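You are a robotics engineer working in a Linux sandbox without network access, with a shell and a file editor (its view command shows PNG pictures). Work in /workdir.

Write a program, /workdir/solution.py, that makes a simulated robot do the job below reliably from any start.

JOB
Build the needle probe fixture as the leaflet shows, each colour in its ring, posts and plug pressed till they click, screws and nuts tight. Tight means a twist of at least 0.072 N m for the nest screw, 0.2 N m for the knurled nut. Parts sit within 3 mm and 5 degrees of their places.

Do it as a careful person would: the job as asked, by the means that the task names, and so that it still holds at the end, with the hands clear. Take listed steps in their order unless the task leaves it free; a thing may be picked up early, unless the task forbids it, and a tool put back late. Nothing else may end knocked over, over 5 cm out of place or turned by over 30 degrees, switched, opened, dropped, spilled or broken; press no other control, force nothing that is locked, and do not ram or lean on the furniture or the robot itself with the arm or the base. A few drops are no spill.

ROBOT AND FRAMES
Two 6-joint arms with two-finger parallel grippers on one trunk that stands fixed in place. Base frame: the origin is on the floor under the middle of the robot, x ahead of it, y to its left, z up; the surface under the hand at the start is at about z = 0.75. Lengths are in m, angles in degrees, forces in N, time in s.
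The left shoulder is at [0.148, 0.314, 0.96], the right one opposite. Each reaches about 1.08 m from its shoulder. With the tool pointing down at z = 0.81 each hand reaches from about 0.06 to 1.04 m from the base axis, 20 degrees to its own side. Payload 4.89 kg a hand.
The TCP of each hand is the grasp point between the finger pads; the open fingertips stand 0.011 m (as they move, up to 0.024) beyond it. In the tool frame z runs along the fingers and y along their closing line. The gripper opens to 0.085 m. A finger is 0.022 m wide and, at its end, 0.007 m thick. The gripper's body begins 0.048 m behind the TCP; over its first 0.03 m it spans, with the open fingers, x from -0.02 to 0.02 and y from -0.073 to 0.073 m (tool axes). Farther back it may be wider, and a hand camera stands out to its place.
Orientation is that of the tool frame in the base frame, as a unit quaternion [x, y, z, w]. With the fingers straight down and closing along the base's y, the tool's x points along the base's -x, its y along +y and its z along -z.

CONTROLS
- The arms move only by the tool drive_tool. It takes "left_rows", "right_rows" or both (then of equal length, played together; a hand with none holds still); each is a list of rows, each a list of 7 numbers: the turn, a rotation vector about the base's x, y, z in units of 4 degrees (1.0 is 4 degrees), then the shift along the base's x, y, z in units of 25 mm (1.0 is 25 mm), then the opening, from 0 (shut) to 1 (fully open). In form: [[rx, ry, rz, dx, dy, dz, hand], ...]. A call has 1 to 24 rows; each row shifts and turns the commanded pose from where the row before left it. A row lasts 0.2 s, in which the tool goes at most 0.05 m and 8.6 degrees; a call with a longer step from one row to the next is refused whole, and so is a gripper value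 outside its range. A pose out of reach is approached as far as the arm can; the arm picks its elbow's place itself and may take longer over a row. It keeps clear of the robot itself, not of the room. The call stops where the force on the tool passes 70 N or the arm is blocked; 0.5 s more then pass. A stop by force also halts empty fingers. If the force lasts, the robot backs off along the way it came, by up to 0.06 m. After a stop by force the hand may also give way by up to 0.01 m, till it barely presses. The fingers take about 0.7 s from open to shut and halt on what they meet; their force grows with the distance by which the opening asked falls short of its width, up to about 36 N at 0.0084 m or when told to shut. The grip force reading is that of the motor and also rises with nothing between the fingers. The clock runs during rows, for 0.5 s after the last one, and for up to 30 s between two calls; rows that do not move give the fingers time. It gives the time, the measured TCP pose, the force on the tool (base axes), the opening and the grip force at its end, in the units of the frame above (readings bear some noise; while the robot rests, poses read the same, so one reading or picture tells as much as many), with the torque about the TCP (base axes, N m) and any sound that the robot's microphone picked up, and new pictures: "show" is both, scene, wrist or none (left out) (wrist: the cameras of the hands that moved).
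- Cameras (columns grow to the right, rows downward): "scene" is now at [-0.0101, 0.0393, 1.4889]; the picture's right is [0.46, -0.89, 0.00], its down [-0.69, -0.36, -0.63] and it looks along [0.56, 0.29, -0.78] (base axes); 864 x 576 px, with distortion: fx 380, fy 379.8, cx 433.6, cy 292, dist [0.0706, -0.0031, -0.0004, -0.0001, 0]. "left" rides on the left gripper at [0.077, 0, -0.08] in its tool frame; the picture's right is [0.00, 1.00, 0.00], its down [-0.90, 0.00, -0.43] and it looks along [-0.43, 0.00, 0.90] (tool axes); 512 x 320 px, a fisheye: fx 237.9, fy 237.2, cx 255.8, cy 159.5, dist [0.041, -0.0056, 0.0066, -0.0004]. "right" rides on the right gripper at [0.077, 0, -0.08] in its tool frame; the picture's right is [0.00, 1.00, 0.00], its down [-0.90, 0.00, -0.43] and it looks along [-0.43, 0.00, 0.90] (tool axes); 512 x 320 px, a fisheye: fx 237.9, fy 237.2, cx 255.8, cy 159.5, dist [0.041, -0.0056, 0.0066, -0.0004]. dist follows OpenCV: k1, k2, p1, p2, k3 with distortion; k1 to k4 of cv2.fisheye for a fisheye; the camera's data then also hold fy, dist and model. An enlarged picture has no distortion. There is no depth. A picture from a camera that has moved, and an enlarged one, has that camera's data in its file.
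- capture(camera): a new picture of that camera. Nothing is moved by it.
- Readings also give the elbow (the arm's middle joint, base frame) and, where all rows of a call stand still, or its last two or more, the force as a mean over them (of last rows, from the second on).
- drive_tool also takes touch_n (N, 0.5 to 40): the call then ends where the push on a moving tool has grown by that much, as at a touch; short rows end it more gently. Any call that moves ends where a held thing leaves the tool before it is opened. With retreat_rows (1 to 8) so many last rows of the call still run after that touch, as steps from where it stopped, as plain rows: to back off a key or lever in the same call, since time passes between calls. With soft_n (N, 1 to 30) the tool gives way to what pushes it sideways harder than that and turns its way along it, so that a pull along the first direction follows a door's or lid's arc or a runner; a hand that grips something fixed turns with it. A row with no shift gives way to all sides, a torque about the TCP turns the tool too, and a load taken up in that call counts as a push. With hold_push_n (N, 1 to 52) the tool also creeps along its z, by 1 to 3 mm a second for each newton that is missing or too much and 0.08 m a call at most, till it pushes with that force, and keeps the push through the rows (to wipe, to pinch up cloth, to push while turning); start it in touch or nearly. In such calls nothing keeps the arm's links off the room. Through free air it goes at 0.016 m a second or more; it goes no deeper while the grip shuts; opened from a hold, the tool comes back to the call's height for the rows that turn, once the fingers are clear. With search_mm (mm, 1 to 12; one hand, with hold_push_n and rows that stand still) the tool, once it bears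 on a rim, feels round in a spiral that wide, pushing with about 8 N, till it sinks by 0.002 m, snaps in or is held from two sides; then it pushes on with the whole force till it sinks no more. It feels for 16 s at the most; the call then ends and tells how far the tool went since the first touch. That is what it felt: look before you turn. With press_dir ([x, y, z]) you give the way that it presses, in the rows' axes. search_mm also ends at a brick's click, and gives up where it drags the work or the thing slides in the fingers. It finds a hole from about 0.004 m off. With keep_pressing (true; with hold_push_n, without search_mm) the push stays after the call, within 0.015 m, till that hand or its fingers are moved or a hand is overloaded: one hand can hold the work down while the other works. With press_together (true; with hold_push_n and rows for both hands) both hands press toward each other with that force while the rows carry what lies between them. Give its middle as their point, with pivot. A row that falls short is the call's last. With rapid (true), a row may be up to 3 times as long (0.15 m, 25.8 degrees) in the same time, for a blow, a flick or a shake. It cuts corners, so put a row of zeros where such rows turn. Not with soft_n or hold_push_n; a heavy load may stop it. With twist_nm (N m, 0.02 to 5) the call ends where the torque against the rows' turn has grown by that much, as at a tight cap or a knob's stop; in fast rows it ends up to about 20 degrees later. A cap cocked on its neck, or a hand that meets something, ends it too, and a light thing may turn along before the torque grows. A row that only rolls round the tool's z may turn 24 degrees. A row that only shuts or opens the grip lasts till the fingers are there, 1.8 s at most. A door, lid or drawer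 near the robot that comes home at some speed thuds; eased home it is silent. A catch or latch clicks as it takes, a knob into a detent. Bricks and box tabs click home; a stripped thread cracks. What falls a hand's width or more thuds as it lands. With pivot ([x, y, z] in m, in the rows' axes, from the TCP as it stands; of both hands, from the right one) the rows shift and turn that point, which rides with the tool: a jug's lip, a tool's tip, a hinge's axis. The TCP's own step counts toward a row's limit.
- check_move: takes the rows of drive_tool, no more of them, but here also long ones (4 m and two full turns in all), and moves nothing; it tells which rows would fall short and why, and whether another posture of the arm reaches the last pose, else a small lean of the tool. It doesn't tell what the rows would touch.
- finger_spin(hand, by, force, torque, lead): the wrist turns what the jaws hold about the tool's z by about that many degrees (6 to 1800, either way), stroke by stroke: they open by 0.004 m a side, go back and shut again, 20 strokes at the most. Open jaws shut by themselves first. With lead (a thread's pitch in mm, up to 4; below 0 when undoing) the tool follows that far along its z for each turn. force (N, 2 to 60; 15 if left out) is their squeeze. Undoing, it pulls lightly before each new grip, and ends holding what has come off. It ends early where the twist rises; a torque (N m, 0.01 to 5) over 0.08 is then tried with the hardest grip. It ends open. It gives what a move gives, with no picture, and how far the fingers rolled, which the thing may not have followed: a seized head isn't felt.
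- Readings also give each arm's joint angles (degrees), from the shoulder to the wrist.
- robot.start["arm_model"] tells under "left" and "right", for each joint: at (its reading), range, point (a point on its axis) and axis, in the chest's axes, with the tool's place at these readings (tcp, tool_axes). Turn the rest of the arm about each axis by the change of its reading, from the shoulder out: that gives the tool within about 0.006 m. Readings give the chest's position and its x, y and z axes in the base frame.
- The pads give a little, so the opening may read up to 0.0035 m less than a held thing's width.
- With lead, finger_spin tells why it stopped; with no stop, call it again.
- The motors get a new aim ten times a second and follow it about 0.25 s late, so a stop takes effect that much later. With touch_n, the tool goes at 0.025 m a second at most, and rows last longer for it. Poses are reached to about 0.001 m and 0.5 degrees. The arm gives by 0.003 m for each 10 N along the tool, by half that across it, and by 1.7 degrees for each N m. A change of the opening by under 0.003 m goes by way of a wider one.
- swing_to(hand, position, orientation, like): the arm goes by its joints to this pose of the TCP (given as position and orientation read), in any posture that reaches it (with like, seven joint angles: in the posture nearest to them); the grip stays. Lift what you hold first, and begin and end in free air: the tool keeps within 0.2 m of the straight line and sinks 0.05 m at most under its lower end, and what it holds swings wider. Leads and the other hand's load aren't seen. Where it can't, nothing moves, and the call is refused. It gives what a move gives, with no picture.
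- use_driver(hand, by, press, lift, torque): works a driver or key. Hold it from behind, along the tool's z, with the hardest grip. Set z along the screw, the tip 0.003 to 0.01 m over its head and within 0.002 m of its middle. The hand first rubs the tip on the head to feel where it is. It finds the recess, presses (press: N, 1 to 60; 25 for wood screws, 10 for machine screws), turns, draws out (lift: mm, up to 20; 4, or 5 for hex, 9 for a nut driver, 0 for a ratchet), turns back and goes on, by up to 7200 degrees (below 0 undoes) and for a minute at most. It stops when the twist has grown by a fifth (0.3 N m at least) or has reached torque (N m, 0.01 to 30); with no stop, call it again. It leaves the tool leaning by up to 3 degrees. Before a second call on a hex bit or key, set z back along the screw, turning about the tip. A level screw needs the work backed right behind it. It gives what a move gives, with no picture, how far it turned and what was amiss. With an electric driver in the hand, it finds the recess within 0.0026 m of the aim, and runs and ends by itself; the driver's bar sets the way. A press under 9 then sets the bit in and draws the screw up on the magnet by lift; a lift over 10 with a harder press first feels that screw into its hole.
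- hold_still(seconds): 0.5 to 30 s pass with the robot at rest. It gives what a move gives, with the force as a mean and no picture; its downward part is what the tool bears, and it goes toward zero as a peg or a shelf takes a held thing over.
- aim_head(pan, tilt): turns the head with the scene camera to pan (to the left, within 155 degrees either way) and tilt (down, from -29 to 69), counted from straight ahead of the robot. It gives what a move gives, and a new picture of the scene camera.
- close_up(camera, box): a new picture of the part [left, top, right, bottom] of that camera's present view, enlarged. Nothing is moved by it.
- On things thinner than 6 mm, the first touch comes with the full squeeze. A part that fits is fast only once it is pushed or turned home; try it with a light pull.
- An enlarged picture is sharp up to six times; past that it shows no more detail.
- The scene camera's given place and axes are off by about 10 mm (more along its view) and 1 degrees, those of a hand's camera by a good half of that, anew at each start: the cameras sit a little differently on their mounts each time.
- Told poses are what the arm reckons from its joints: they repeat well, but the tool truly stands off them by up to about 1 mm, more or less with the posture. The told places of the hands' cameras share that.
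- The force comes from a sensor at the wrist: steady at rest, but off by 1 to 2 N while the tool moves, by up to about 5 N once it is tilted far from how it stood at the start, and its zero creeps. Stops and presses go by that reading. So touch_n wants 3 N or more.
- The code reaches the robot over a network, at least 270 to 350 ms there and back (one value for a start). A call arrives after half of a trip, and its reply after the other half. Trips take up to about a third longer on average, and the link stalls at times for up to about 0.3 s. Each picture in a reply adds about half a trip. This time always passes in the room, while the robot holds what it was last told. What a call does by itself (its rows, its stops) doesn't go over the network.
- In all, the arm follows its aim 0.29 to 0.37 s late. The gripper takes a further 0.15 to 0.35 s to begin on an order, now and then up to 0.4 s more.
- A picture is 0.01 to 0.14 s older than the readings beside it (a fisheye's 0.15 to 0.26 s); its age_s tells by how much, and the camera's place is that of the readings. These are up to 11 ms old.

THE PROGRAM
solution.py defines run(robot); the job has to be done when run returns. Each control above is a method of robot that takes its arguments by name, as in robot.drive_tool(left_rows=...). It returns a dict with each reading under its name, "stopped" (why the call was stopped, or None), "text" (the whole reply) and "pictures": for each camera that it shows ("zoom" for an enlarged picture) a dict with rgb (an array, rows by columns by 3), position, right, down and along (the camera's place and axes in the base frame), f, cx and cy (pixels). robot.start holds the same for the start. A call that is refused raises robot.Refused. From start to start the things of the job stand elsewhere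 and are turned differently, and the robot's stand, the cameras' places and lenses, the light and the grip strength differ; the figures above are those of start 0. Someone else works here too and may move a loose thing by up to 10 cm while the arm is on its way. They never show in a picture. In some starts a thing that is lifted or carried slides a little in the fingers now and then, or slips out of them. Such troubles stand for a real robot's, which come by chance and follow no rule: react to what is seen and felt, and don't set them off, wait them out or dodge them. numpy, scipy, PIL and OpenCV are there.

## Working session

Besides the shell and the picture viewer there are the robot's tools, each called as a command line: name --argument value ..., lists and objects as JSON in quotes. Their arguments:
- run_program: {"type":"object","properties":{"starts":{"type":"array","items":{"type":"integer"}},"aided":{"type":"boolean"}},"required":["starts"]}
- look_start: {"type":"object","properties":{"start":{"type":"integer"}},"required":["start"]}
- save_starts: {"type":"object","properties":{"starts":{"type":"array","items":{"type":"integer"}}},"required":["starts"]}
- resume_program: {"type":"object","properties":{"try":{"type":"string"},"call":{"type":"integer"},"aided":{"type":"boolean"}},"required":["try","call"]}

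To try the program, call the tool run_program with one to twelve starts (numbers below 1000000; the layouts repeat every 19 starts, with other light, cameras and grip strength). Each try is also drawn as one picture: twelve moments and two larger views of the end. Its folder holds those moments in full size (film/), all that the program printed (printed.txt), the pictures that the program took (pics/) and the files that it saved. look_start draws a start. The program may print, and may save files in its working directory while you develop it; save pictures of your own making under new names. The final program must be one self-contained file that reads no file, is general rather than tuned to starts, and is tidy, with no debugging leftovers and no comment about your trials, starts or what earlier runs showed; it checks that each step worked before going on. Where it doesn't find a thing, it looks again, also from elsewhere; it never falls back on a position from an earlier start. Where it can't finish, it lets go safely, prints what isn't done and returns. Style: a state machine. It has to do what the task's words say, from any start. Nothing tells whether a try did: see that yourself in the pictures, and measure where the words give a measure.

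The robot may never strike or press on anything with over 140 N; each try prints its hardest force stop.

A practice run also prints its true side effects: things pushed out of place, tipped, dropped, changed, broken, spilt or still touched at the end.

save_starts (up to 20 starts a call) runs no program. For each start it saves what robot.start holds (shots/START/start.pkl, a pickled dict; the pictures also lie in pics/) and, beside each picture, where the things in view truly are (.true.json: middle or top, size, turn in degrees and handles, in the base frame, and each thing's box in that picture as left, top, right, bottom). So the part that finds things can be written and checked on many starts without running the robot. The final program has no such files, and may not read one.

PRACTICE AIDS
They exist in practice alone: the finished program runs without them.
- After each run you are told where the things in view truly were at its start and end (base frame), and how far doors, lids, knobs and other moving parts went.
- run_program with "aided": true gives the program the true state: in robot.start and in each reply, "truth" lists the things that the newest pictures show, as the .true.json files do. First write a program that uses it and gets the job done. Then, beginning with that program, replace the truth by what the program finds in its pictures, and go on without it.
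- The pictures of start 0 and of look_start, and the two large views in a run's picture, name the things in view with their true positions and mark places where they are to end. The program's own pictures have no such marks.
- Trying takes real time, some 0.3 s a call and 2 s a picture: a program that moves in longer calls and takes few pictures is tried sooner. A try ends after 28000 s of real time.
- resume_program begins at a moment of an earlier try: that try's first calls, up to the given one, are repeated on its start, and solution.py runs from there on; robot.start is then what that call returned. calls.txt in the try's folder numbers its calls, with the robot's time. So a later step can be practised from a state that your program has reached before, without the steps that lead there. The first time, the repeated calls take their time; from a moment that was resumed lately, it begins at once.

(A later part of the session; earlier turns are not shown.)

```bash
cd /workdir; cat src/g_machine.py
```

```text
# ---------------------------------------------------------------- the job

# 'place' is the part's pose on the base. It meets the fixture 'entry' above that place, is turned
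# rather than pushed for the last 'thread', and 'clicks' if it has to be pressed home.
Step = namedtuple("Step", "kind place entry thread clicks", defaults=(0, False))
STEPS = [Step(NEST, pose((0, 0, PLATE)), 6),
         *(Step(SCREW, pose((x, 0, 9)), 12, thread=3) for x in SCREW_HOLES),
         Step(BOARD, pose((0, 0, 21)), 5),
         *(Step(SLEEVE, pose((x, 0, PLATE)), STUD_TOP - PLATE) for x in STUDS),
         Step(BRIDGE, pose((0, 0, 43)), STUD_TOP - 43),
         *(Step(NUT, pose((x, 0, 55)), STUD_TOP - 55, thread=7) for x in STUDS),
         *(Step(PROBES[colour], pose((x, y, 23)), 32) for colour, x, y in PROBE_RINGS),
         Step(PLUG, pose((*SOCKET, PLATE)), 6, clicks=True),
         *(Step(POSTS[colour], pose((*POST_RINGS[colour], 5)), 8, clicks=True) for colour in ("black", "red"))]
STOCK = [(BRIDGE, 1), (NEST, 1), (BOARD, 1), (PLUG, 1), (NUT, 2), *((post, 1) for post in POSTS.values()),
         (SLEEVE, 2), (SCREW, 2)]
SURVEY_SPOTS = np.array([(560, y, TABLE) for y in (745, 495, 245, -5)] + [(815, y, TABLE) for y in (-5, 245, 495, 745)])
SURVEY_ROLLS = (0, 80, -80)
MOST_TRIES = 14
SCREW_GRIP = grip(8.8, 12.8, pitch=8, along=6.5)
SCREW_TWIST, SCREW_STROKE, SCREW_STROKES = 0.078, np.linspace(15, -17, 5), 48
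NUT_PITCH, NUT_TWIST = 1.25, 0.32


class State(Enum):
    PARK = auto()
    SURVEY = auto()
    CALIBRATE = auto()
    TAKE_STOCK = auto()
    CHOOSE = auto()
    SEARCH = auto()
    APPROACH = auto()
    GRASP = auto()
    PLACE = auto()
    PUT_BACK = auto()
    TURN_SCREW = auto()
    TURN_NUT = auto()
    CHECK = auto()
    RECOVER = auto()
    REVIEW = auto()
    END = auto()


class Builder:
    """The state machine: each state is the method of its name and returns the next state."""

    def __init__(self, robot):
        self.robot, self.arm, self.bench = robot, Arm(robot), Bench()
        DEV.bench, DEV.builder = self.bench, self  #dev
        self.pictures, self.base, self.lane = [], None, SURVEY_SPOTS[:, 0].max()
        self.fitted, self.tries, self.number = {}, [0] * len(STEPS), 0
        self.thing, self.plan, self.grip = None, None, None
        self.aside, self.fastened = False, False

    @property
    def step(self):
        return STEPS[self.number]

    @property
    def goal(self):
        return self.base @ self.step.place

    def build(self):
        state = State.PARK
        state = getattr(DEV, 'first', state)  #dev
        while state is not State.END:
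            DEV.tag = f"{state.name} {self.step.kind.name}"; DEV.say(state.name, self.number, self.step.kind.name); DEV.snap(self, state)  #dev
            try:
                state = getattr(self, state.name.lower())()
            except (Dropped, Blocked, self.robot.Refused) as trouble:
                DEV.say(state.name, self.step.kind.name, repr(trouble), self.arm.tool[:3, 3], loud=True)  #dev
                self.tries[self.number] += 1
                state = State.RECOVER if self.bench.things and self.tries[self.number] <= MOST_TRIES else State.END

    def finish(self):
        """Lets go, takes the hand away and tells what isn't done."""
        for action in (self.put_back, self.retire):
            try:
                action()
            except (Dropped, Blocked, self.robot.Refused):
                print(f"The arm could not {action.__name__.replace('_', ' ')}.")
        left = [step.kind.name for number, step in enumerate(STEPS) if number not in self.fitted]
        print("Not done: " + ", ".join(left) if left else "The fixture is built.")

    def retire(self):
        self.arm.travel(pose((480, 480, TABLE + 280), FINGERS_DOWN), self.lane)

    def view(self, point, roll, distance):
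        """A wide picture of a place, or None if the arm can't bring the camera there."""
        tool = self.arm.outlook(point, roll, distance)
        if strain(tool) == np.inf or self.bench.crowding(tool, 0, WIDE_OPEN, self.bench.walls) == np.inf:
            return None
        if not self.arm.load_width:
            self.arm.opening = WIDE_OPEN
        self.arm.travel(tool, self.lane)
        return self.arm.look(point, 0.48 * distance)

    def views(self, points, rolls, distance):
        return list(filter(None, (self.view(point, roll, distance) for point, roll in product(points, rolls))))

    # ---- getting to know the bench

    def park(self):
        return State.SURVEY if park_right_arm(self.robot) else State.END

    def survey(self):
        self.pictures = []
        for roll in SURVEY_ROLLS:
            self.pictures += self.views(SURVEY_SPOTS, [roll], 425)
            self.arm.gains = white_balance(self.pictures)
            for picture in self.pictures:
                picture.balance(self.arm.gains)
            places = GRID[WITHIN_REACH] + UP * TABLE
            found = best_first(sighting for picture in self.pictures for sighting in detect(picture, BASE, places))
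            if found and found[0].quality > PLAIN:
                self.base = found[0].pose
                self.lane = self.base[0, 3] + 25
                return State.CALIBRATE
        return State.END

    def calibrate(self):
        """Finds how the camera sits on the hand, from views of the base all round and a touch on its plate."""
        arm, middle, pictures, frames = self.arm, BASE.centre(self.base), [], []
        places = grid_around(apply(self.base, BASE.anchor), 32, self.base[2, 3])
        for roll, aside, distance in ((100, 0, 240), (0, 90, 300), (0, -90, 300), (-100, 0, 240)):
            arm.travel(arm.outlook(middle + (0, aside, 0), roll, distance), self.lane)
            picture = arm.look(middle, 150)
            found = detect(picture, BASE, places)
            if found and found[0].quality > 0.6:
                pictures.append(picture)
                frames.append(found[0].pose)
        tip = fingertip(0)
        arm.opening = 0
        arm.travel(pose(apply(self.base, (0, 28, PLATE)), FINGERS_DOWN), self.lane)
        touched = arm.lower([(TABLE + PLATE + tip + 10, 10), (TABLE + tip - 5, 1.5)], 5)
        plate_height = arm.tool[2, 3] - tip
        arm.rise()
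        if touched and len(pictures) >= 3:
            arm.mount_error, self.base, misfit = calibrate(pictures, frames, plate_height)
            DEV.say('cal', off(arm.mount_error, np.eye(4)), self.base[:3, 3], yaw_of(self.base), misfit, loud=True); DEV.data.update(err=arm.mount_error, base=self.base, gains=arm.gains)  #dev
            if misfit < 0.7:
                return State.TAKE_STOCK
        self.tries[0] += 4
        return State.SURVEY if self.tries[0] < MOST_TRIES else State.END

    def take_stock(self):
        bench, pictures, self.pictures = self.bench, self.pictures, []
        for picture in pictures:
            picture.correct(self.arm.mount_error)
        bench.table = self.base[2, 3]
        bench.things.append(Thing(BASE, self.base))
        bench.note_ground(pictures)
        bench.note_walls()
        bench.revise(pictures)
        for kind, count in STOCK:
            bench.discover(pictures, kind, count)
        bench.ground[:] = UNSEEN
        bench.note_ground(pictures)
        DEV.say('stock', len(bench.things), loud=True); DEV.data.update(ground=bench.ground.copy())  #dev
        return State.CHOOSE

    def find_base(self):
        """Makes sure of the base, which can slide on the table; returns the move that it is seen to have made."""
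        arm, table = self.arm, self.bench.table
        fixture, middle = make_base(STEPS[number] for number in self.fitted), BASE.centre(self.base)
        for roll in (None, *SURVEY_ROLLS):
            picture = arm.look(middle, 150) if roll is None else self.view(middle, roll, 330)
            if not picture:
                continue
            screens = [(self.thing.kind.shape, arm.tool @ inverse(self.grip.tool))] if arm.load_width else []
            starts = [self.base]
            if roll is not None:
                places = grid_around(apply(self.base, BASE.anchor), 140, table)
                starts += [pose((*seen.pose[:2, 3], table), yaw=yaw_of(seen.pose))
                           for seen in detect(picture, fixture, places, screens)]
            frames = [fit([picture], fixture, start, STANDING, 2, screens) for start in starts]
            seen = best_first(Sighting(edge_quality(picture, fixture, frame, screens, 0.25), frame)
                              for frame in frames)[0]
            DEV.say('  base', seen.quality, off(seen.pose, self.base), loud=roll is not None or np.abs(off(seen.pose, self.base)).max() > 2); DEV.add(kind='base', guess=self.base, pose=seen.pose, q=seen.quality)  #dev
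            if seen.quality > 0.6:
                return self.move_base(seen.pose)
        return np.eye(4)

    def move_base(self, frame):
        move, self.base = frame @ inverse(self.base), frame
        for thing in self.bench.things:
            if thing.kind is BASE or thing in self.fitted.values():
                thing.pose = move @ thing.pose
        return move

    # ---- finding a part

    def choose(self):
        """Picks the first step that is left, and the thing to take for it or out of its way."""
        left = [number for number in range(len(STEPS)) if number not in self.fitted]
        if not left:
            return State.REVIEW
        self.number, self.fastened = left[0], False
        self.tries[self.number] += 1
        if self.tries[self.number] > MOST_TRIES:
            return State.END
        ready = self.bench.loose(self.step.kind)
        if ready:
            self.thing = self.bench.lying_on(ready[0]) or ready[0]
        else:
            self.thing = None if self.bench.trails[self.step.kind] else self.bench.propped_up()
        return State.APPROACH if self.thing else State.SEARCH

    def leads(self):
        """Places to look for the part: where it was last seen, then wherever on the table it seems to be."""
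        kind, bench = self.step.kind, self.bench
        while bench.trails[kind]:
            yield np.r_[bench.trails[kind].pop()[:2], bench.table + 10]
        for roll in SURVEY_ROLLS:
            pictures, followed = self.views(SURVEY_SPOTS, [roll], 400), []
            bench.revise(pictures)
            yield from (thing.centre() for thing in bench.loose(kind))
            for sighting in bench.candidates(pictures, kind, fallen=True):
                place = kind.centre(sighting.pose)
                if len(followed) < 3 and all(level_gap(place, other) > 60 for other in followed):
                    followed.append(place)
                    yield place

    def search(self):
        """Follows up each lead with a closer look from three sides."""
        kind, bench = self.step.kind, self.bench
        for place in self.leads():
            pictures = self.views([place], SURVEY_ROLLS, 290)
            bench.revise(pictures)
            if not bench.loose(kind):
                bench.discover(pictures, kind, fallen=True)
            bench.note_ground(pictures)
            if bench.loose(kind):
                DEV.say('found', kind.name, bench.loose(kind)[0].centre(), tilt_of(bench.loose(kind)[0].pose), loud=True)  #dev
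                return State.CHOOSE
        return State.CHOOSE if bench.propped_up() else State.END

    def lose(self, place):
        self.bench.forget(self.thing, place)
        return State.CHOOSE

    def make_plan(self):
        """A plan to fit the thing, or else to put it aside so that it is easier to take."""
        thing, bench = self.thing, self.bench
        self.aside = False
        if thing.kind is self.step.kind:
            plan = bench.plan(thing, [shifted(self.goal, UP * self.step.thread)])
            if plan:
                return plan
        self.aside = True
        for goals in bench.resting_places(thing):
            plan = bench.plan(thing, goals)
            if plan:
                return plan
        return None

    def approach(self):
        """Goes over the thing and measures it from there."""
        arm, bench, thing = self.arm, self.bench, self.thing
        self.plan = self.make_plan()
        for last_look in (False, False, True):
            if not self.plan:
                DEV.say('no plan', thing.kind.name, thing.pose[:3, 3], tilt_of(thing.pose), loud=True)  #dev
                break
            DEV.say('  plan', self.plan.cost, 'aside', self.aside, 'tool', self.plan.tool[:3, 3], *heading(self.plan.tool), 'goal', *heading(self.plan.goal @ self.plan.grip.tool))  #dev
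            arm.opening = WIDE_OPEN
            arm.travel(self.plan.tool, self.lane)
            picture = arm.look(thing.centre(), thing.kind.radius + 30)
            seen = recognise(picture, thing.kind, thing.pose, bench.screens(thing))
            DEV.say('  seen', seen.quality, off(seen.pose, thing.pose), loud=seen.quality < PLAIN); DEV.add(kind=thing.kind.name, guess=thing.pose, pose=seen.pose, q=seen.quality)  #dev
            if seen.quality < FAINT:
                bench.failed_tools.append(self.plan.tool)
                break
            thing.pose = bench.settled(thing.kind, seen.pose)
            bench.note_ground([picture])
            self.plan = self.make_plan()
            if self.plan and (last_look or is_near(raised(self.plan.tool), arm.tool)):
                return State.GRASP
        bench.missed_places.append(thing.centre())
        return self.lose(thing.centre())

    # ---- moving a part

    def grasp(self):
        arm, plan = self.arm, self.plan
        arm.travel(plan.tool, self.lane)
        arm.open_to(plan.opening)
        arm.lower([(plan.tool[2, 3] + 4, 10), (plan.tool[2, 3], 2)], 5)
        if arm.tool[2, 3] < plan.tool[2, 3] + 3 and arm.shut_on(plan.grip.width):
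            self.note_grip(plan.grip)
            arm.rise()
            return State.PLACE
        DEV.say('grasp failed', self.thing.kind.name, arm.tool[2, 3] - plan.tool[2, 3], arm.width, loud=True)  #dev
        self.bench.failed_tools.append(plan.tool)
        self.bench.missed_places.append(self.thing.centre())
        arm.open_to(plan.opening)
        arm.rise()
        return self.lose(self.thing.centre())

    def note_grip(self, grip):
        self.grip = grip
        self.arm.hold(apply(inverse(grip.tool), self.thing.kind.corners))

    def measure_grip(self):
        """Finds how the part sits in the fingers now; tells whether the picture shows that."""
        kind, tool = self.thing.kind, self.arm.tool
        expected = tool @ inverse(self.plan.grip.tool)
        picture = self.arm.look(apply(expected, kind.corners.mean(0)), np.ptp(kind.corners, axis=0).max() / 2 + 16)
        seen = find_in_hand(picture, kind, expected, tool)
        DEV.say('  in hand', kind.name, seen.quality, off(inverse(tool) @ seen.pose, inverse(tool) @ expected), loud=seen.quality < PLAIN or np.abs(off(seen.pose, expected)).max() > 2.5); DEV.add(kind=kind.name, guess=expected, pose=seen.pose, q=seen.quality)  #dev
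        if seen.quality > FAINT:
            self.note_grip(self.grip._replace(tool=inverse(seen.pose) @ tool))
        return seen.quality > FAINT

    def place(self):
        """Brings the part over its goal, lines it up as it sits in the fingers and lowers it by feel."""
        arm, bench, thing, goal = self.arm, self.bench, self.thing, self.plan.goal
        arm.travel(goal @ self.grip.tool, self.lane)
        for feel in (False, True, True):
            if not self.measure_grip():
                break
            if not self.aside:
                goal = self.find_base() @ goal
            if not bench.can_hold(thing, goal, self.grip):
                DEV.say('cannot hold', thing.kind.name, loud=True)  #dev
                self.aside, goal = True, bench.resting_place(thing, self.grip)
                if goal is None:
                    break
            target = goal @ self.grip.tool
            target = DEV.spoil(self, target)  #dev
            arm.travel(target, self.lane)
            if self.seat(target[2, 3], feel):
                if thing.kind is not self.step.kind:
                    bench.trails[self.step.kind].append(thing.centre())
                thing.pose = goal
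                arm.open_to(self.grip.width + RELEASE_GAP)
                arm.rise()
                return State.CHOOSE if self.aside else State.CHECK
            arm.rise()
        return State.PUT_BACK

    def seat(self, height, feel):
        """Lowers the part till it stops, if told so feeling for its hole; tells whether it can be let go there.

        'height' is where the tool is once the part is down. After each stop the hand gives way, so that
        a part that rubs in its hole goes farther the next time.
        """
        arm, step = self.arm, self.step
        way = self.thing.kind.corners[:, 2].max() / 2 if self.aside else step.entry - step.thread
        stages = [(height + way + 4, 10), (height + way - 3, 1.5), (height + 4, 3.5), (height - 10, 1.5)]
        arm.clicked, left = False, np.inf
        while arm.lower(stages, 4 if self.aside else 6):
            before, left = left, arm.tool[2, 3] - height
            DEV.say('  seat', self.thing.kind.name, left, loud=abs(left) > 1.5 and not step.clicks)  #dev
            if feel and left > 1.5:
                arm.feel_for_hole()
                DEV.say('  felt', arm.tool[2, 3] - height, loud=True)  #dev
                feel, left = False, np.inf
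            elif step.clicks and not self.aside:
                if left < way + 3:
                    arm.lower([(height - 12, 1)], 20)
                self.fastened = arm.clicked
                DEV.say('  press', self.fastened, arm.tool[2, 3] - height, loud=not self.fastened)  #dev
                return self.fastened
            elif left < 1.5 or left > before - 0.7:
                return left < (2.5 if self.aside else min(way - 1.5, 10))
        return False

    def put_back(self):
        """Sets a held part down where it was taken, to be looked at afresh."""
        arm, plan = self.arm, self.plan
        if not arm.load_width:
            return State.CHOOSE
        DEV.say('put back', self.thing.kind.name, loud=True)  #dev
        source = plan.tool @ inverse(plan.grip.tool)
        target = source @ self.grip.tool if self.bench.can_hold(self.thing, source, self.grip) else plan.tool
        arm.travel(target, self.lane)
        arm.lower([(target[2, 3] + 35, 10), (target[2, 3] - 3, 2)], 4)
        arm.open_to(plan.opening)
        arm.rise()
        self.bench.failed_tools.append(plan.tool)
        self.find_base()
        return self.lose(self.thing.centre())

    def recover(self):
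        """After a drop or a blocked move: gets clear and finds out where the part is."""
        place = self.arm.tool[:3, 3]
        if self.arm.load_width:
            return State.PUT_BACK
        self.arm.open_to(min(self.arm.width + RELEASE_GAP, WIDE_OPEN))
        self.arm.rise()
        if self.thing is None or self.thing not in self.bench.things or not self.thing.loose:
            return State.CHOOSE
        if self.thing.kind is self.step.kind and level_gap(place, self.goal[:, 3]) < 50:
            return State.CHECK
        return self.lose(place)

    # ---- fastening and checking

    def height_over(self, picture, number, thing):
        """How far above its place the picture shows a step's part, or None if it isn't there."""
        step = STEPS[number]
        goal = self.base @ step.place
        seen = best_first(sight(picture, step.kind, shifted(goal, UP * lift), IN_PLACE, 1.2, self.bench.screens(thing))
                          for lift in np.arange(0, step.thread + 3, 2.0))[0]
        DEV.say('  check', step.kind.name, seen.quality, off(seen.pose, goal), loud=seen.quality < PLAIN); DEV.add(kind=step.kind.name, guess=goal, pose=seen.pose, q=seen.quality)  #dev
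        there = seen.quality > PLAIN and level_gap(seen.pose[:, 3], goal[:, 3]) < 2.5 and tilt_of(seen.pose) < 4
        return seen.pose[2, 3] - goal[2, 3] if there else None

    def check(self):
        """Looks whether the part is in its place; a screw or nut goes on to be turned and comes back here."""
        step, thing = self.step, self.thing
        self.arm.open_to(WIDE_OPEN)
        height = self.height_over(self.arm.look(step.kind.centre(self.goal), step.kind.radius + 15), self.number, thing)
        for roll in SURVEY_ROLLS:
            if height is None:
                self.find_base()
                picture = self.view(step.kind.centre(self.goal), roll, 210)
                height = picture and self.height_over(picture, self.number, thing)
        if height is None:
            DEV.say('check failed', step.kind.name, loud=True)  #dev
            return self.lose(self.goal[:3, 3])
        thing.pose = shifted(self.goal, UP * height)
        if step.thread and not self.fastened:
            return State.TURN_SCREW if step.kind is SCREW else State.TURN_NUT
        if height < 2 and (self.fastened or not step.clicks):
            thing.pose, thing.loose, self.fitted[self.number] = self.goal, False, thing
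        DEV.say('  fitted', step.kind.name, self.number in self.fitted, height, loud=self.number not in self.fitted)  #dev
        return State.CHOOSE

    def turn_screw(self):
        """Turns the head with the fingertips just over the nest, in strokes short enough to clear its rim."""
        arm, loose = self.arm, SCREW_GRIP.width + 3.6
        hold = self.goal @ pose(yaw=0 if self.step.place[0, 3] > 0 else 180) @ SCREW_GRIP.tool
        arm.opening = loose
        arm.travel(hold, self.lane)
        if arm.lower([(hold[2, 3] + 10, 10), (hold[2, 3] - 3, 0.8)], 4) and arm.tool[2, 3] < hold[2, 3] + 2:
            DEV.say('  screw touch', arm.tool[2, 3] - hold[2, 3])  #dev
            hold[2, 3] = min(arm.tool[2, 3], hold[2, 3]) + 0.1
            stroke = [turned(hold, UP * angle, self.goal[:3, 3]) for angle in SCREW_STROKE]
            back, shut, firm = stroke[::-1], [0] * len(stroke), 0
            for count in (SCREW_STROKES, *[4] * 8):
                arm.move(stroke[0])
                arm.play((stroke + back) * count, (shut + [loose] * len(back)) * count)
                arm.open_to(loose)
                arm.move(stroke[0])
                arm.open_to(0)
                arm.play(path(arm.aim, stroke[-1], 10), twist_nm=SCREW_TWIST)
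                firm = firm + 1 if "torque" in arm.stop and abs(arm.width - SCREW_GRIP.width) < 1 else 0
                DEV.say('  stroke', count, firm, loud=not firm)  #dev
                arm.open_to(loose)
                self.fastened = firm == 2
                if self.fastened:
                    break
        return self.end_turning(hold)

    def end_turning(self, hold):
        self.arm.rise()
        self.arm.travel(hold, self.lane)
        self.tries[self.number] += 0 if self.fastened else 4
        return State.CHECK if self.tries[self.number] <= MOST_TRIES else State.END

    def turn_nut(self):
        arm, grip = self.arm, NUT.grips[0]
        frame = self.bench.best_hold(NUT.alike(self.thing.pose), grip, grip.width + 10, self.bench.solids(self.thing))[1]
        hold = shifted(frame @ grip.tool, UP * 1.5)
        arm.opening = grip.width + 10
        arm.travel(hold, self.lane)
        arm.lower([(hold[2, 3], 10)], 5)
        for _ in range(5):
            arm.spin(by=1800, lead=NUT_PITCH, torque=NUT_TWIST)
            self.fastened = "torque asked" in arm.stop
            if self.fastened:
                break
        DEV.say('nut', _, self.fastened, hold[2, 3] - arm.tool[2, 3], loud=True)  #dev
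        return self.end_turning(hold)

    def review(self):
        """Looks at the whole fixture from three sides; a part on top that has left its place is done again."""
        middle = apply(self.base, (0, -10, 35))
        pictures = self.views([middle], (-60, 0, 60), 260)
        gone = [number for number, thing in self.fitted.items()
                if thing.kind not in (NEST, SCREW, BOARD, SLEEVE)
                and all(self.height_over(picture, number, thing) is None for picture in pictures)]
        DEV.say('review', gone, loud=True)  #dev
        for number in gone:
            self.thing = self.fitted.pop(number)
            self.lose(self.thing.centre())
        return State.CHOOSE if gone else State.END


def run(robot):
    builder = Builder(robot)
    builder.build()
    builder.finish()
```

```bash
cd /workdir; ls dev runs; cat dev/build.py dev/devlib.py dev/drop.py dev/collect.py dev/skip.py dev/cap.py dev/resume.py
```

```text
dev:
_res.py
bases.py
build.py
c1.py
cap.py
col1.py
collect.py
d1.py
d2.py
devlib.py
drop.py
e1.py
ed.py
env.py
f1.py
f2.py
g1.py
h1.py
ih2.py
ih3.py
inhand.py
lib0.py
lib1.py
m1.py
meas0.py
meas1.py
meas2.py
mont.py
n1.py
n2.py
n3.py
p1.py
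p2.py
rebuild.py
rect0.py
resume.py
s1.py
s2.py
see.py
show.py
skip.py
spoil.py
strokes.py
t1.py
t2.py
t3.py
truth.py
tune.py
v1.py
v2.py
x0.py
x1.py

runs:
002_start0
003_start0
004_start0
005_start0
006_start0
007_start12
007_start20
007_start21
007_start24
007_start25
007_start4
009_start0
009_start19
009_start38
009_start57
010_start1
010_start13
010_start18
010_start2
011_start1
011_start13
011_start14
011_start18
011_start2
011_start5
011_start6
011_start8
012_start0
012_start1
012_start13
012_start18
013_start18
014_start18
015_start18
016_start18
017_start18
018_start11
018_start18
018_start3
018_start7
019_start19
019_start42
019_start57
019_start66
020_start19
020_start42
020_start57
020_start66
021_start107
021_start129
021_start149
021_start86
022_start129
022_start149
022_start169
022_start86
"""build.py [final] [extra dev files...]"""
import sys,glob,re
src=''.join(open(f).read() for f in sorted(glob.glob('/workdir/src/[a-z]_*.py')))
a=sys.argv[1:]
if a and a[0]=='final': src=''.join(l for l in src.splitlines(True) if not l.rstrip().endswith('#dev')).rstrip()+'\n'
else: src+='\n'+open('/workdir/dev/devlib.py').read()+''.join('\n'+open(f'/workdir/dev/{f}').read() for f in a)
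compile(src,'solution.py','exec'); open('/workdir/solution.py','w').write(src); print(len(src.splitlines()),'lines')
import pickle, zlib, base64, time, traceback
class Dev:
    def __init__(s): s.log=[]; s.tag=''; s.t=0; s.t0=time.time(); s.c0=time.process_time(); s.f=open('trace.txt','w'); s.n=0; s.truth=None; s.data={}; s.notes=[]
    def say(s,*a,loud=False):
        with np.printoptions(suppress=True,precision=1,linewidth=200):
            line=f"{s.t:.0f} "+' '.join(f'{x:.2f}' if isinstance(x,float) else str(x) for x in a)
        s.f.write(line+'\n'); s.f.flush()
        if loud: s.notes.append(line)
    def reply(s,arm,r):
        s.t=r['time_s']; s.n+=1
        extra=[l for l in r['text'].split('\n') if l and not l.startswith(('left_','right_','chest','head','time_s','left joints','right joints','stops so far'))] if s.n>1 else ''
        y,l=heading(arm.tool)
        s.say('     .',arm.tool[:3,3],f"y{y:.0f} l{np.linalg.norm(l):.0f} w{arm.width:.1f} g{r['left_grasp_force']} F{r['left_contact_force']} M{r['left_moment']}",' '.join(extra).replace('(left hand)','').replace('the force on the tool changed by as much as was asked','TOUCH').replace('the commanded pose','cmd')[:300])
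    def picture(s,arm,r):
        p=r['pictures']['zoom']; s.truth=r.get('truth')
        s.log.append(dict(p,rgb=None,tcp=arm.tool[:3,3]/1000,R=arm.tool[:3,:3],w=arm.width,tag=s.tag,truth=s.truth,err=arm.mount_error,gains=arm.gains,t=s.t,
                          things=[(t.kind.name,t.pose,t.loose) for t in s.bench.things] if hasattr(s,'bench') else []))
        s.say('   pic',len(s.log)-1,s.tag)
    def snap(s,b,state):
        ts=b.bench.things; ix=lambda t: ts.index(t) if t in ts else None
        d=dict(t=s.t,state=state.name,things=[(t.kind.name,t.pose,t.loose) for t in ts],thing=ix(b.thing),fitted={n:ix(t) for n,t in b.fitted.items()},
               plan=b.plan and (b.plan[0],tuple(b.plan[1]),*b.plan[2:]),
               b={k:v for k,v in vars(b).items() if k not in('robot','arm','bench','pictures','thing','fitted','plan','grip')},grip=b.grip and tuple(b.grip),seen={k.name:list(v) for k,v in b.bench.trails.items()},
               bench={k:v for k,v in vars(b.bench).items() if k not in('things','trails')},
               arm={k:v for k,v in vars(b.arm).items() if k not in('robot','lens')},lens=dict(b.arm.lens,rgb=np.zeros((320,512,0))))
        s.data.setdefault('snaps',[]).append((s.t,state.name,b.number,zlib.compress(pickle.dumps(d))))
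    def add(s,**k): s.log[-1].update(k)
    def spoil(s,b,t): return t
    def dump(s):
        pickle.dump(s.log,open('log.pkl','wb')); pickle.dump(s.data,open('data.pkl','wb'))
        print('\n'.join(s.notes)[-1300:]); print(f'sim {s.t:.0f} real {time.time()-s.t0:.0f} cpu {time.process_time()-s.c0:.0f}')
DEV=Dev()
def off(a,b):
    "pose a relative to b: shift (base axes) and rotvec"
    return np.r_[a[:3,3]-b[:3,3],rotvec_of(a[:3,:3]@b[:3,:3].T)]
KINDS={k.name:k for k in [BASE,BLOCK,RACK,NEST,BOARD,BRIDGE,SCREW,SLEEVE,NUT,PLUG,*POSTS.values(),*PROBES.values()]}
def restore(robot,blob):
    d=pickle.loads(zlib.decompress(base64.b64decode(blob)))
    class R: start=dict(robot.start,pictures={'left':d['lens']})
    b=Builder(R); b.robot=b.arm.robot=robot
    vars(b).update(d['b']); vars(b.bench).update(d['bench']); vars(b.arm).update(d['arm'])
    ts=b.bench.things=[Thing(KINDS[n],p) for n,p,_ in d['things']]
    for t,x in zip(ts,d['things']): t.loose=x[2]
    b.thing=None if d['thing'] is None else ts[d['thing']]; b.fitted={n:ts[i] for n,i in d['fitted'].items()}
    b.plan=d['plan'] and Plan(d['plan'][0],Grip(*d['plan'][1]),*d['plan'][2:])
    b.grip=d['grip'] and Grip(*d['grip']); b.bench.trails=defaultdict(list,{KINDS[k]:v if isinstance(v,list) else [v] for k,v in d['seen'].items()})
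    DEV.first=State[d['state']]
    return b
_run=run
def run(robot):
    try: _run(robot)
    except BaseException: DEV.say(traceback.format_exc()[-500:],loud=True)
    finally: DEV.dump()
# practice only: lets go of parts on the way, to exercise the recovery
_place=Builder.place
def _drop_place(b,done=set()):
    h=int(b.robot.start['left_position'][0]*1e4)+int(b.robot.start['pictures']['scene']['f']*100)
    if b.number not in done and not b.aside and DROPS(b.number,h):
        done.add(b.number); rng=np.random.default_rng(h+b.number); arm=b.arm
        f=max(rng.uniform(-.7,1),0); P=path(arm.aim,raised(b.plan.goal@b.grip.tool,arm.load),38); P=[arm.aim]+P[:int(f*len(P))]
        arm.play(P); DEV.say('DROP',b.thing.kind.name,arm.tool[:3,3],loud=True)
        arm.open_to(arm.width+3); arm.play([arm.aim]*4); raise Dropped
    return _place(b)
Builder.place=_drop_place
_build=Builder.build
def _go_on(b):
    while True:
        _build(b)
        if b.number in b.fitted or not b.bench.things or b.step.kind in (NEST,BRIDGE,SLEEVE): break
        DEV.say('GAVE UP',b.number,b.step.kind.name,loud=True); b.put_back()
        b.fitted[b.number]=t=Thing(SCREW,b.base@pose((0,0,-30))); t.loose=False; b.bench.things.append(t); DEV.first=State.CHOOSE
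Builder.build=_go_on
DROPS=lambda n,h: n in (2,5,8,9,11,14,17,18) or n==(0,3,6)[h%3]
# practice only: lets go of parts on the way and photographs where they come to rest
TN={'sleeve':'spacer sleeve','nut':'knurled nut','screw':'nest screw','red post':'red binding post','black post':'black binding post'}
def let_fall(b,rng):
    arm=b.arm; P=[arm.aim]*2+path(arm.aim,raised(b.plan.goal@b.grip.tool,arm.load),30)+[]; n=int(rng.uniform(0,1)*max(len(P)-4,1))
    P=(P+[P[-1]]*3)[:n+7]; w=arm.width+4; arm.load,arm.load_width=(),None
    arm.play(P,[0]*n+[w]*(len(P)-n)); DEV.say('DROP',b.thing.kind.name,'from',b.thing.centre(),'row',P[n][:3,3],'hand',arm.tool[:3,3])
def skip_step(b):
    b.fitted[b.number]=t=Thing(SCREW,b.base@pose((0,0,-30))); t.loose=False; b.bench.things.append(t); return State.CHOOSE
def record(b,used=[]):
    arm=b.arm; k=b.thing.kind; d=(b.thing.centre()-arm.tool[:3,3])*(1,1,0); at=np.r_[(arm.tool[:3,3]+unit(d)*min(np.linalg.norm(d),70))[:2],b.bench.table+10]
    b.bench.things=b.bench.others(b.thing); DEV.tag='WIDE '+k.name; n=len(DEV.log); b.views([at],SURVEY_ROLLS,290)
    name=TN.get(k.name,k.name.replace(' probe',' needle probe'))
    known=[apply(t.pose,t.kind.corners.mean(0)) for t in b.bench.things if t.kind is k]+used
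    ts=[t for l in DEV.log[n:] for t in l['truth'] if (t['name']==name or k is PLUG and 'plug' in t['name']) and all(np.linalg.norm(np.array(t['centre'])*1000-c)>6 for c in known)]
    DEV.say('FELL',k.name,'look',at[:2],ts and (ts[-1]['centre'],ts[-1]['tilt']),loud=True)
    if ts:
        c=np.array(ts[-1]['centre'])*1000; used.append(c); DEV.tag='NEAR '+k.name
        for roll in SURVEY_ROLLS:
            tool=arm.outlook(c,roll,210)
            if strain(tool)<np.inf and b.bench.crowding(tool,0,WIDE_OPEN,b.bench.walls)<np.inf: arm.travel(tool,b.lane); arm.look(c,k.radius+20)
        for l in DEV.log[n:]: l['fell']=ts[-1]
    return skip_step(b)
_place,_recover=Builder.place,Builder.recover
def _drop_place(b):
    h=int(b.robot.start['left_position'][0]*1e4)+int(b.robot.start['pictures']['scene']['f']*100)
    if not b.aside and b.number in (1,2,8,9,11,12,14,16,17,18,19):
        let_fall(b,np.random.default_rng(h+b.number)); return record(b)
    return _place(b)
Builder.place=_drop_place
Builder.recover=lambda b: record(b) if not b.arm.load_width and b.thing in b.bench.things and not b.thing.kind.flat and b.thing.kind is not SLEEVE else _recover(b)
_search=Builder.search
Builder.search=lambda b: _search(b) if b.step.kind.flat or b.step.kind is SLEEVE else skip_step(b)
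Builder.review=lambda b: State.END
def _skip(self):
    self.thing.loose=False; self.fitted[self.number]=self.thing
    return State.CHOOSE
Builder.turn_screw=Builder.turn_nut=_skip
_snap=DEV.snap
def _cap(b,state):
    _snap(b,state)
    if time.time()-DEV.t0>CAP: raise SystemExit('time cap')
DEV.snap=_cap
CAP=1700
"""resume.py RUNDIR TIME [STATE] : writes dev/_res.py (add to build.py) and prints the call number"""
import sys,pickle,base64
r=f'/workdir/runs/{sys.argv[1]}'; t=float(sys.argv[2])
sn=[s for s in pickle.load(open(r+'/data.pkl','rb'))['snaps'] if len(sys.argv)<4 or s[1]==sys.argv[3]]
s=min(sn,key=lambda s:abs(s[0]-t))
calls=[l.split() for l in open(r+'/calls.txt')]
c=min(calls,key=lambda c:abs(float(c[1])-s[0]))
print(s[:3],'call',c)
open('/workdir/dev/_res.py','w').write(f"BLOB={base64.b64encode(s[3])!r}\ndef _run(robot):\n    b=restore(robot,BLOB); b.build(); b.finish()\n")
```

```bash
cd /workdir/dev; cat env.py ed.py f1.py f2.py d2.py
```

```text
import sys,glob,time; sys.path.insert(0,'/workdir/dev')
from show import *
for _f in sorted(glob.glob('/workdir/src/[a-z]_*.py')): exec(compile(open(_f).read(),_f,'exec'))
np.set_printoptions(suppress=True,precision=2,linewidth=200)
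class DEV:
    tag=''
    quiet=False
    def say(*a,**k): DEV.quiet or print(*[f'{x:.2f}' if isinstance(x,float) else x for x in a])
    def add(**k): pass
def off(a,b): return np.r_[a[:3,3]-b[:3,3],rotvec_of(a[:3,:3]@b[:3,:3].T)]
def mkpic(l,err=None,gains=None): return Picture(l,(finger_shape(l['w'] if l['w']>1 else l['w']*1000),pose(l['tcp']*1000,l['R'])),l.get('err',np.eye(4)) if err is None else err,l.get('gains',np.ones(3)) if gains is None else gains)
KINDS={k.name:k for k in [BASE,BLOCK,RACK,NEST,BOARD,BRIDGE,SCREW,SLEEVE,NUT,PLUG,*POSTS.values(),*PROBES.values()]}
def draw(p,items,s=1,screens=(),im=None):
    if im is None: im=cv2.resize(p.rgb,None,fx=s,fy=s,interpolation=cv2.INTER_CUBIC)
    for k,T,*t in items:
        w,px,n=p.outline(k.shape,T); px=px[p.shows(w,screens)]
        for u in px: cv2.circle(im,tuple((((u+.5)*s-.5)*16).round().astype(int).tolist()),10,(0,255,0),-1,cv2.LINE_AA,4)
        if t and len(px): cv2.putText(im,t[0],tuple((px.max(0)*s).astype(int).tolist()),0,0.45,(255,0,255),1)
    return im
def crop(p,k,T,size=200,screens=(),m=1.5):
    c=p.project(k.centre(T)); h=k.radius*p.scale(k.centre(T))*m; s=size/(2*h)
    M=np.array([[s,0,size/2-s*c[0]],[0,s,size/2-s*c[1]]]); im=cv2.warpAffine(p.rgb,M,(size,size),flags=cv2.INTER_CUBIC)
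    w,px,n=p.outline(k.shape,T); px=px[p.shows(w,screens)]
    for u in px: cv2.circle(im,tuple(((M@[*u,1])*16).round().astype(int).tolist()),8,(0,255,0),-1,cv2.LINE_AA,4)
    return im
import zlib
def snap(r,t,state=None):
    "a Builder (without robot) as it stood at that time"
    sn=[s for s in data(r)['snaps'] if state is None or s[1]==state]; s=min(sn,key=lambda s:abs(s[0]-t)); d=pickle.loads(zlib.decompress(s[3]))
    b=Builder.__new__(Builder); b.bench=Bench(); b.arm=Arm.__new__(Arm)
    vars(b).update(d['b']); vars(b.bench).update(d['bench']); vars(b.arm).update(d['arm'])
    ts=b.bench.things=[Thing(KINDS[n],p) for n,p,_ in d['things']]
    for t,x in zip(ts,d['things']): t.loose=x[2]
    b.thing=None if d['thing'] is None else ts[d['thing']]; b.fitted={n:ts[i] for n,i in d['fitted'].items()}
    b.plan=d['plan'] and Plan(d['plan'][0],Grip(*d['plan'][1]),*d['plan'][2:]); b.t=s[0]
    b.grip=d.get('grip') and Grip(*d['grip']); b.bench.trails=defaultdict(list,{KINDS[k]:v if isinstance(v,list) else [v] for k,v in d.get('seen',{}).items()})
    return b
import glob
def sub(old,new,count=1):
    hits=[f for f in sorted(glob.glob('/workdir/src/*.py')) if old in open(f).read()]
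    assert len(hits)==1,(hits,old[:80]); s=open(hits[0]).read(); assert count==0 or s.count(old)==count,(s.count(old),old[:80])
    open(hits[0],'w').write(s.replace(old,new))
def span(a,b,new):
    hits=[f for f in sorted(glob.glob('/workdir/src/*.py')) if a in open(f).read()]
    assert len(hits)==1,(hits,a); s=open(hits[0]).read(); i=s.index(a); j=s.index(b,i+1)
    open(hits[0],'w').write(s[:i]+new+s[j:])
"""f1.py wide|near [filter] : detection of dropped parts against truth"""
from env import *
from multiprocessing import Pool
DEV.quiet=True; cv2.setNumThreads(1)
def cases():
    C=[]
    for r in ('22_86','22_129','22_149','22_169'):
        L=load(r)
        for i,l in enumerate(L):
            if l['tag'].startswith('WIDE') and not L[i-1]['tag'].startswith('WIDE'):
                f=l.get('fell')
                if f and f['tilt']==0 and 'probe' in f['name']: continue
                ix=[j for j in range(i,min(i+6,len(L))) if L[j]['tag'][5:]==l['tag'][5:] and all(L[m]['tag'][:4] in('WIDE','NEAR') for m in range(i,j+1))]
                C.append((r,l['tag'][5:],[j for j in ix if L[j]['tag'][0]=='W'],[j for j in ix if L[j]['tag'][0]=='N'],f))
    return C
def bench_at(r,l):
    b=snap(r,l['t']-10,'PLACE'); b.bench.things=[]
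    for n,T,lo in l['things']:
        if T[2,3]>730: t=Thing(KINDS[n],T); t.loose=lo; b.bench.things.append(t)
    return b
def job(a):
    mode,(r,name,W,N,f)=a; L=load(r); k=KINDS[name]; b=bench_at(r,L[W[0]]); P=[mkpic(L[i]) for i in (W if mode=='wide' else N)]
    t=time.process_time(); C=b.bench.candidates(P,k,True); t=time.process_time()-t
    mid=lambda s: apply(s.pose,k.corners.mean(0)); D=[]
    for s in C:
        if all(level_gap(mid(s),mid(o))>(25 if mode=='wide' else 3) or (mode!='wide' and angle_between(s.pose[:3,2],o.pose[:3,2])>15) for o in D): D.append(s)
    err=lambda s: np.linalg.norm(mid(s)-np.array(f['centre'])*1000) if f else -1
    txt=f"{r} {W[0]} {name} n{len(P)} tilt {f and f['tilt']} {t:.0f}s: "+' | '.join(f"q{s.quality:.2f} r{b.bench.rank(k,s):.2f} e{err(s):.1f} t{tilt_of(s.pose):.0f}" for s in D[:4])
    im=None
    if D:
        p=max(P,key=lambda p:quality(p,k,D[0].pose,b.bench.screens())); im=lab(crop(p,k,D[0].pose,200,m=1.3),f'{r[3:]} {W[0]} {D[0].quality:.2f}',.45)
    return txt,im,D and D[0].pose
if __name__=='__main__':
    mode=sys.argv[1]; J=[(mode,c) for c in cases() if (mode=='wide' or c[3]) and (len(sys.argv)<3 or any(x in c[1] for x in sys.argv[2:]))]; ims=[]; poses={}
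    for j,(txt,im,T) in zip(J,Pool(2).imap(job,J)):
        print(txt,flush=True); ims+=[im] if im is not None else []; poses[j[1][0],j[1][2][0]]=T
    tile(ims,8)
    if len(sys.argv)<3: pickle.dump(poses,open(f'/tmp/{mode}.pkl','wb'))
from env import *
from f1 import cases,bench_at
from h1 import ray
import os
def screw_cases():
    if os.path.exists('/tmp/sc.pkl'): S=pickle.load(open('/tmp/sc.pkl','rb'))
    else:
        S=[]
        for r,n,W,N,f in cases():
            if n=='screw': b=bench_at(r,load(r)[W[0]]).bench; S.append((r,W,b,[np.array(f['centre'])*1000]))
        from v2 import stock
        for r,W,us in (('21_86',(21,22,23),[(257,268)]),('21_129',(25,26,27),[(256,294)]),('21_107',(29,30,31),[(60,234),(149,350)])):
            b,_=stock(r); b.ground[:]=UNSEEN; b.note_ground(_); p=mkpic(load(r)[W[0]]); b.things=[t for t in b.things if t.kind is not SCREW]; b.loose(NEST)[0].pose=data(r)['base']@STEPS[0].place
            if r!='21_107': b.things.append(Thing(SCREW,shifted(data(r)['base']@STEPS[1].place,UP*3)))
            S.append((r,W,b,[(lambda e,d:e+d*(753.5-e[2])/d[2])(*ray(p,u)) for u in us]))
        S=[(r,W,dict(vars(b),things=[(t.kind.name,t.pose) for t in b.things],trails={}),c) for r,W,b,c in S]; pickle.dump(S,open('/tmp/sc.pkl','wb'))
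    out=[]
    for r,W,v,c in S:
        b=Bench(); vars(b).update(v); b.things=[Thing(KINDS[n],T) for n,T in v['things']]; out.append((r,[mkpic(load(r)[i]) for i in W],b,c))
    return out
def speck(p,b):
    s=p.scale(p.eye+p.camera[:3,2]*290); plain=cv2.medianBlur(p.rgb,int(17*s)|1)
    d=np.abs(np.sqrt(p.rgb.astype(np.float32))-np.sqrt(plain.astype(np.float32))).max(2); d=ramp(d,.7,2.5)
    m=np.zeros(d.shape,np.uint8)
    for sh,T in b.screens():
        w,px,n=p.outline(sh,T)
        for u,v in zip(px[p.contains(px)],n[p.contains(px)]):
            t=v[::-1]*(-1,1)*sh.step*s*.6; cv2.line(m,tuple((u-t).round().astype(int).tolist()),tuple((u+t).round().astype(int).tolist()),1,int(3*s))
    d=d*(1-m); return cv2.GaussianBlur(d,(0,0),3*s)-cv2.GaussianBlur(d,(0,0),9*s)
if __name__=='__main__':
  ims=[]
  for r,P,b,cs in screw_cases():
    t=time.time(); pl=GRID+(b.heights()[...,None]+4)*UP; S=np.zeros(GRID.shape[:2]); N=S.copy()
    for p in P:
        m=speck(p,b); seen=p.shows(pl,b.screens())&p.shows(pl,grow=5)&~b.walled_off; S+=seen*m[p.cells(p.project(pl))]; N+=seen
    S=S/np.maximum(N+.5,2); out=[]
    for k in range(8):
        i=np.unravel_index(S.argmax(),S.shape); out.append(f"{S[i]:.2f}{'*' if min(level_gap(pl[i],c) for c in cs)<12 else pl[i].round().astype(int).tolist()}"); S[np.linalg.norm(GRID-GRID[i],axis=2)<25]=0
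    print(r,f'{time.time()-t:.1f}s',*out); ims.append(np.repeat(np.clip(speck(P[1],b)*600,0,255).astype(np.uint8)[...,None],3,2)//2+P[1].rgb//3)
  tile(ims,5,size=340)
from env import *
from multiprocessing import Pool
DEV.quiet=True
def job(a):
    name,ri,seed=a; rng=np.random.default_rng(seed); k=KINDS[name]; r=['18_3','18_7','18_11','20_42'][seed%4]
    r='20_42'
    n=[i for i,s in enumerate(STEPS) if s.kind is k][-1]
    t=[s[0] for s in data(r)['snaps'] if s[2]==n and s[1]=='APPROACH'][0]; b=snap(r,t,'APPROACH'); b.number=n; B=b.bench
    th=b.thing=B.loose(k)[0]; B.things.remove(th)
    while True:
        T=pose((rng.uniform(420,850),rng.uniform(0,700),B.table),yaw=rng.uniform(0,360))@k.attitudes(k.rests[ri])[0]
        pts=apply(T,k.surface)
        if min(x.distance(pts).min() for x in B.things)>1: break
    gap=min(x.distance(pts).min() for x in B.things)
    th.pose=T; B.things.append(th); out=f'{name} {tilt_of(T):.0f} at {T[:2,3].round()} yaw {np.degrees(np.arctan2(T[1,2],T[0,2])):.0f} gap {gap:.0f}:'
    for _ in range(4):
        t=time.process_time(); p=b.make_plan()
        if not p: return out+f' NO PLAN {time.process_time()-t:.0f}s'
        out+=f" [c{p.cost:.0f} l{180-tilt_of(p.tool):.0f}>{180-tilt_of(p.goal@p.grip.tool):.0f} t{tilt_of(p.goal):.0f} {time.process_time()-t:.0f}s]"
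        if not b.aside: return out+' ok'
        th.pose=p.goal
    return out+' LOOP'
if __name__=='__main__':
    names=sys.argv[2:] or ['screw','sleeve','nut','red post','plug','green probe']
    J=[(n,ri,s+7*ri+len(n)) for n in names for ri,R in enumerate(KINDS[n].rests) if R[2,2]<.99 for s in range(int(sys.argv[1]))]
    for o in Pool(4).imap(job,J): print(o)
```

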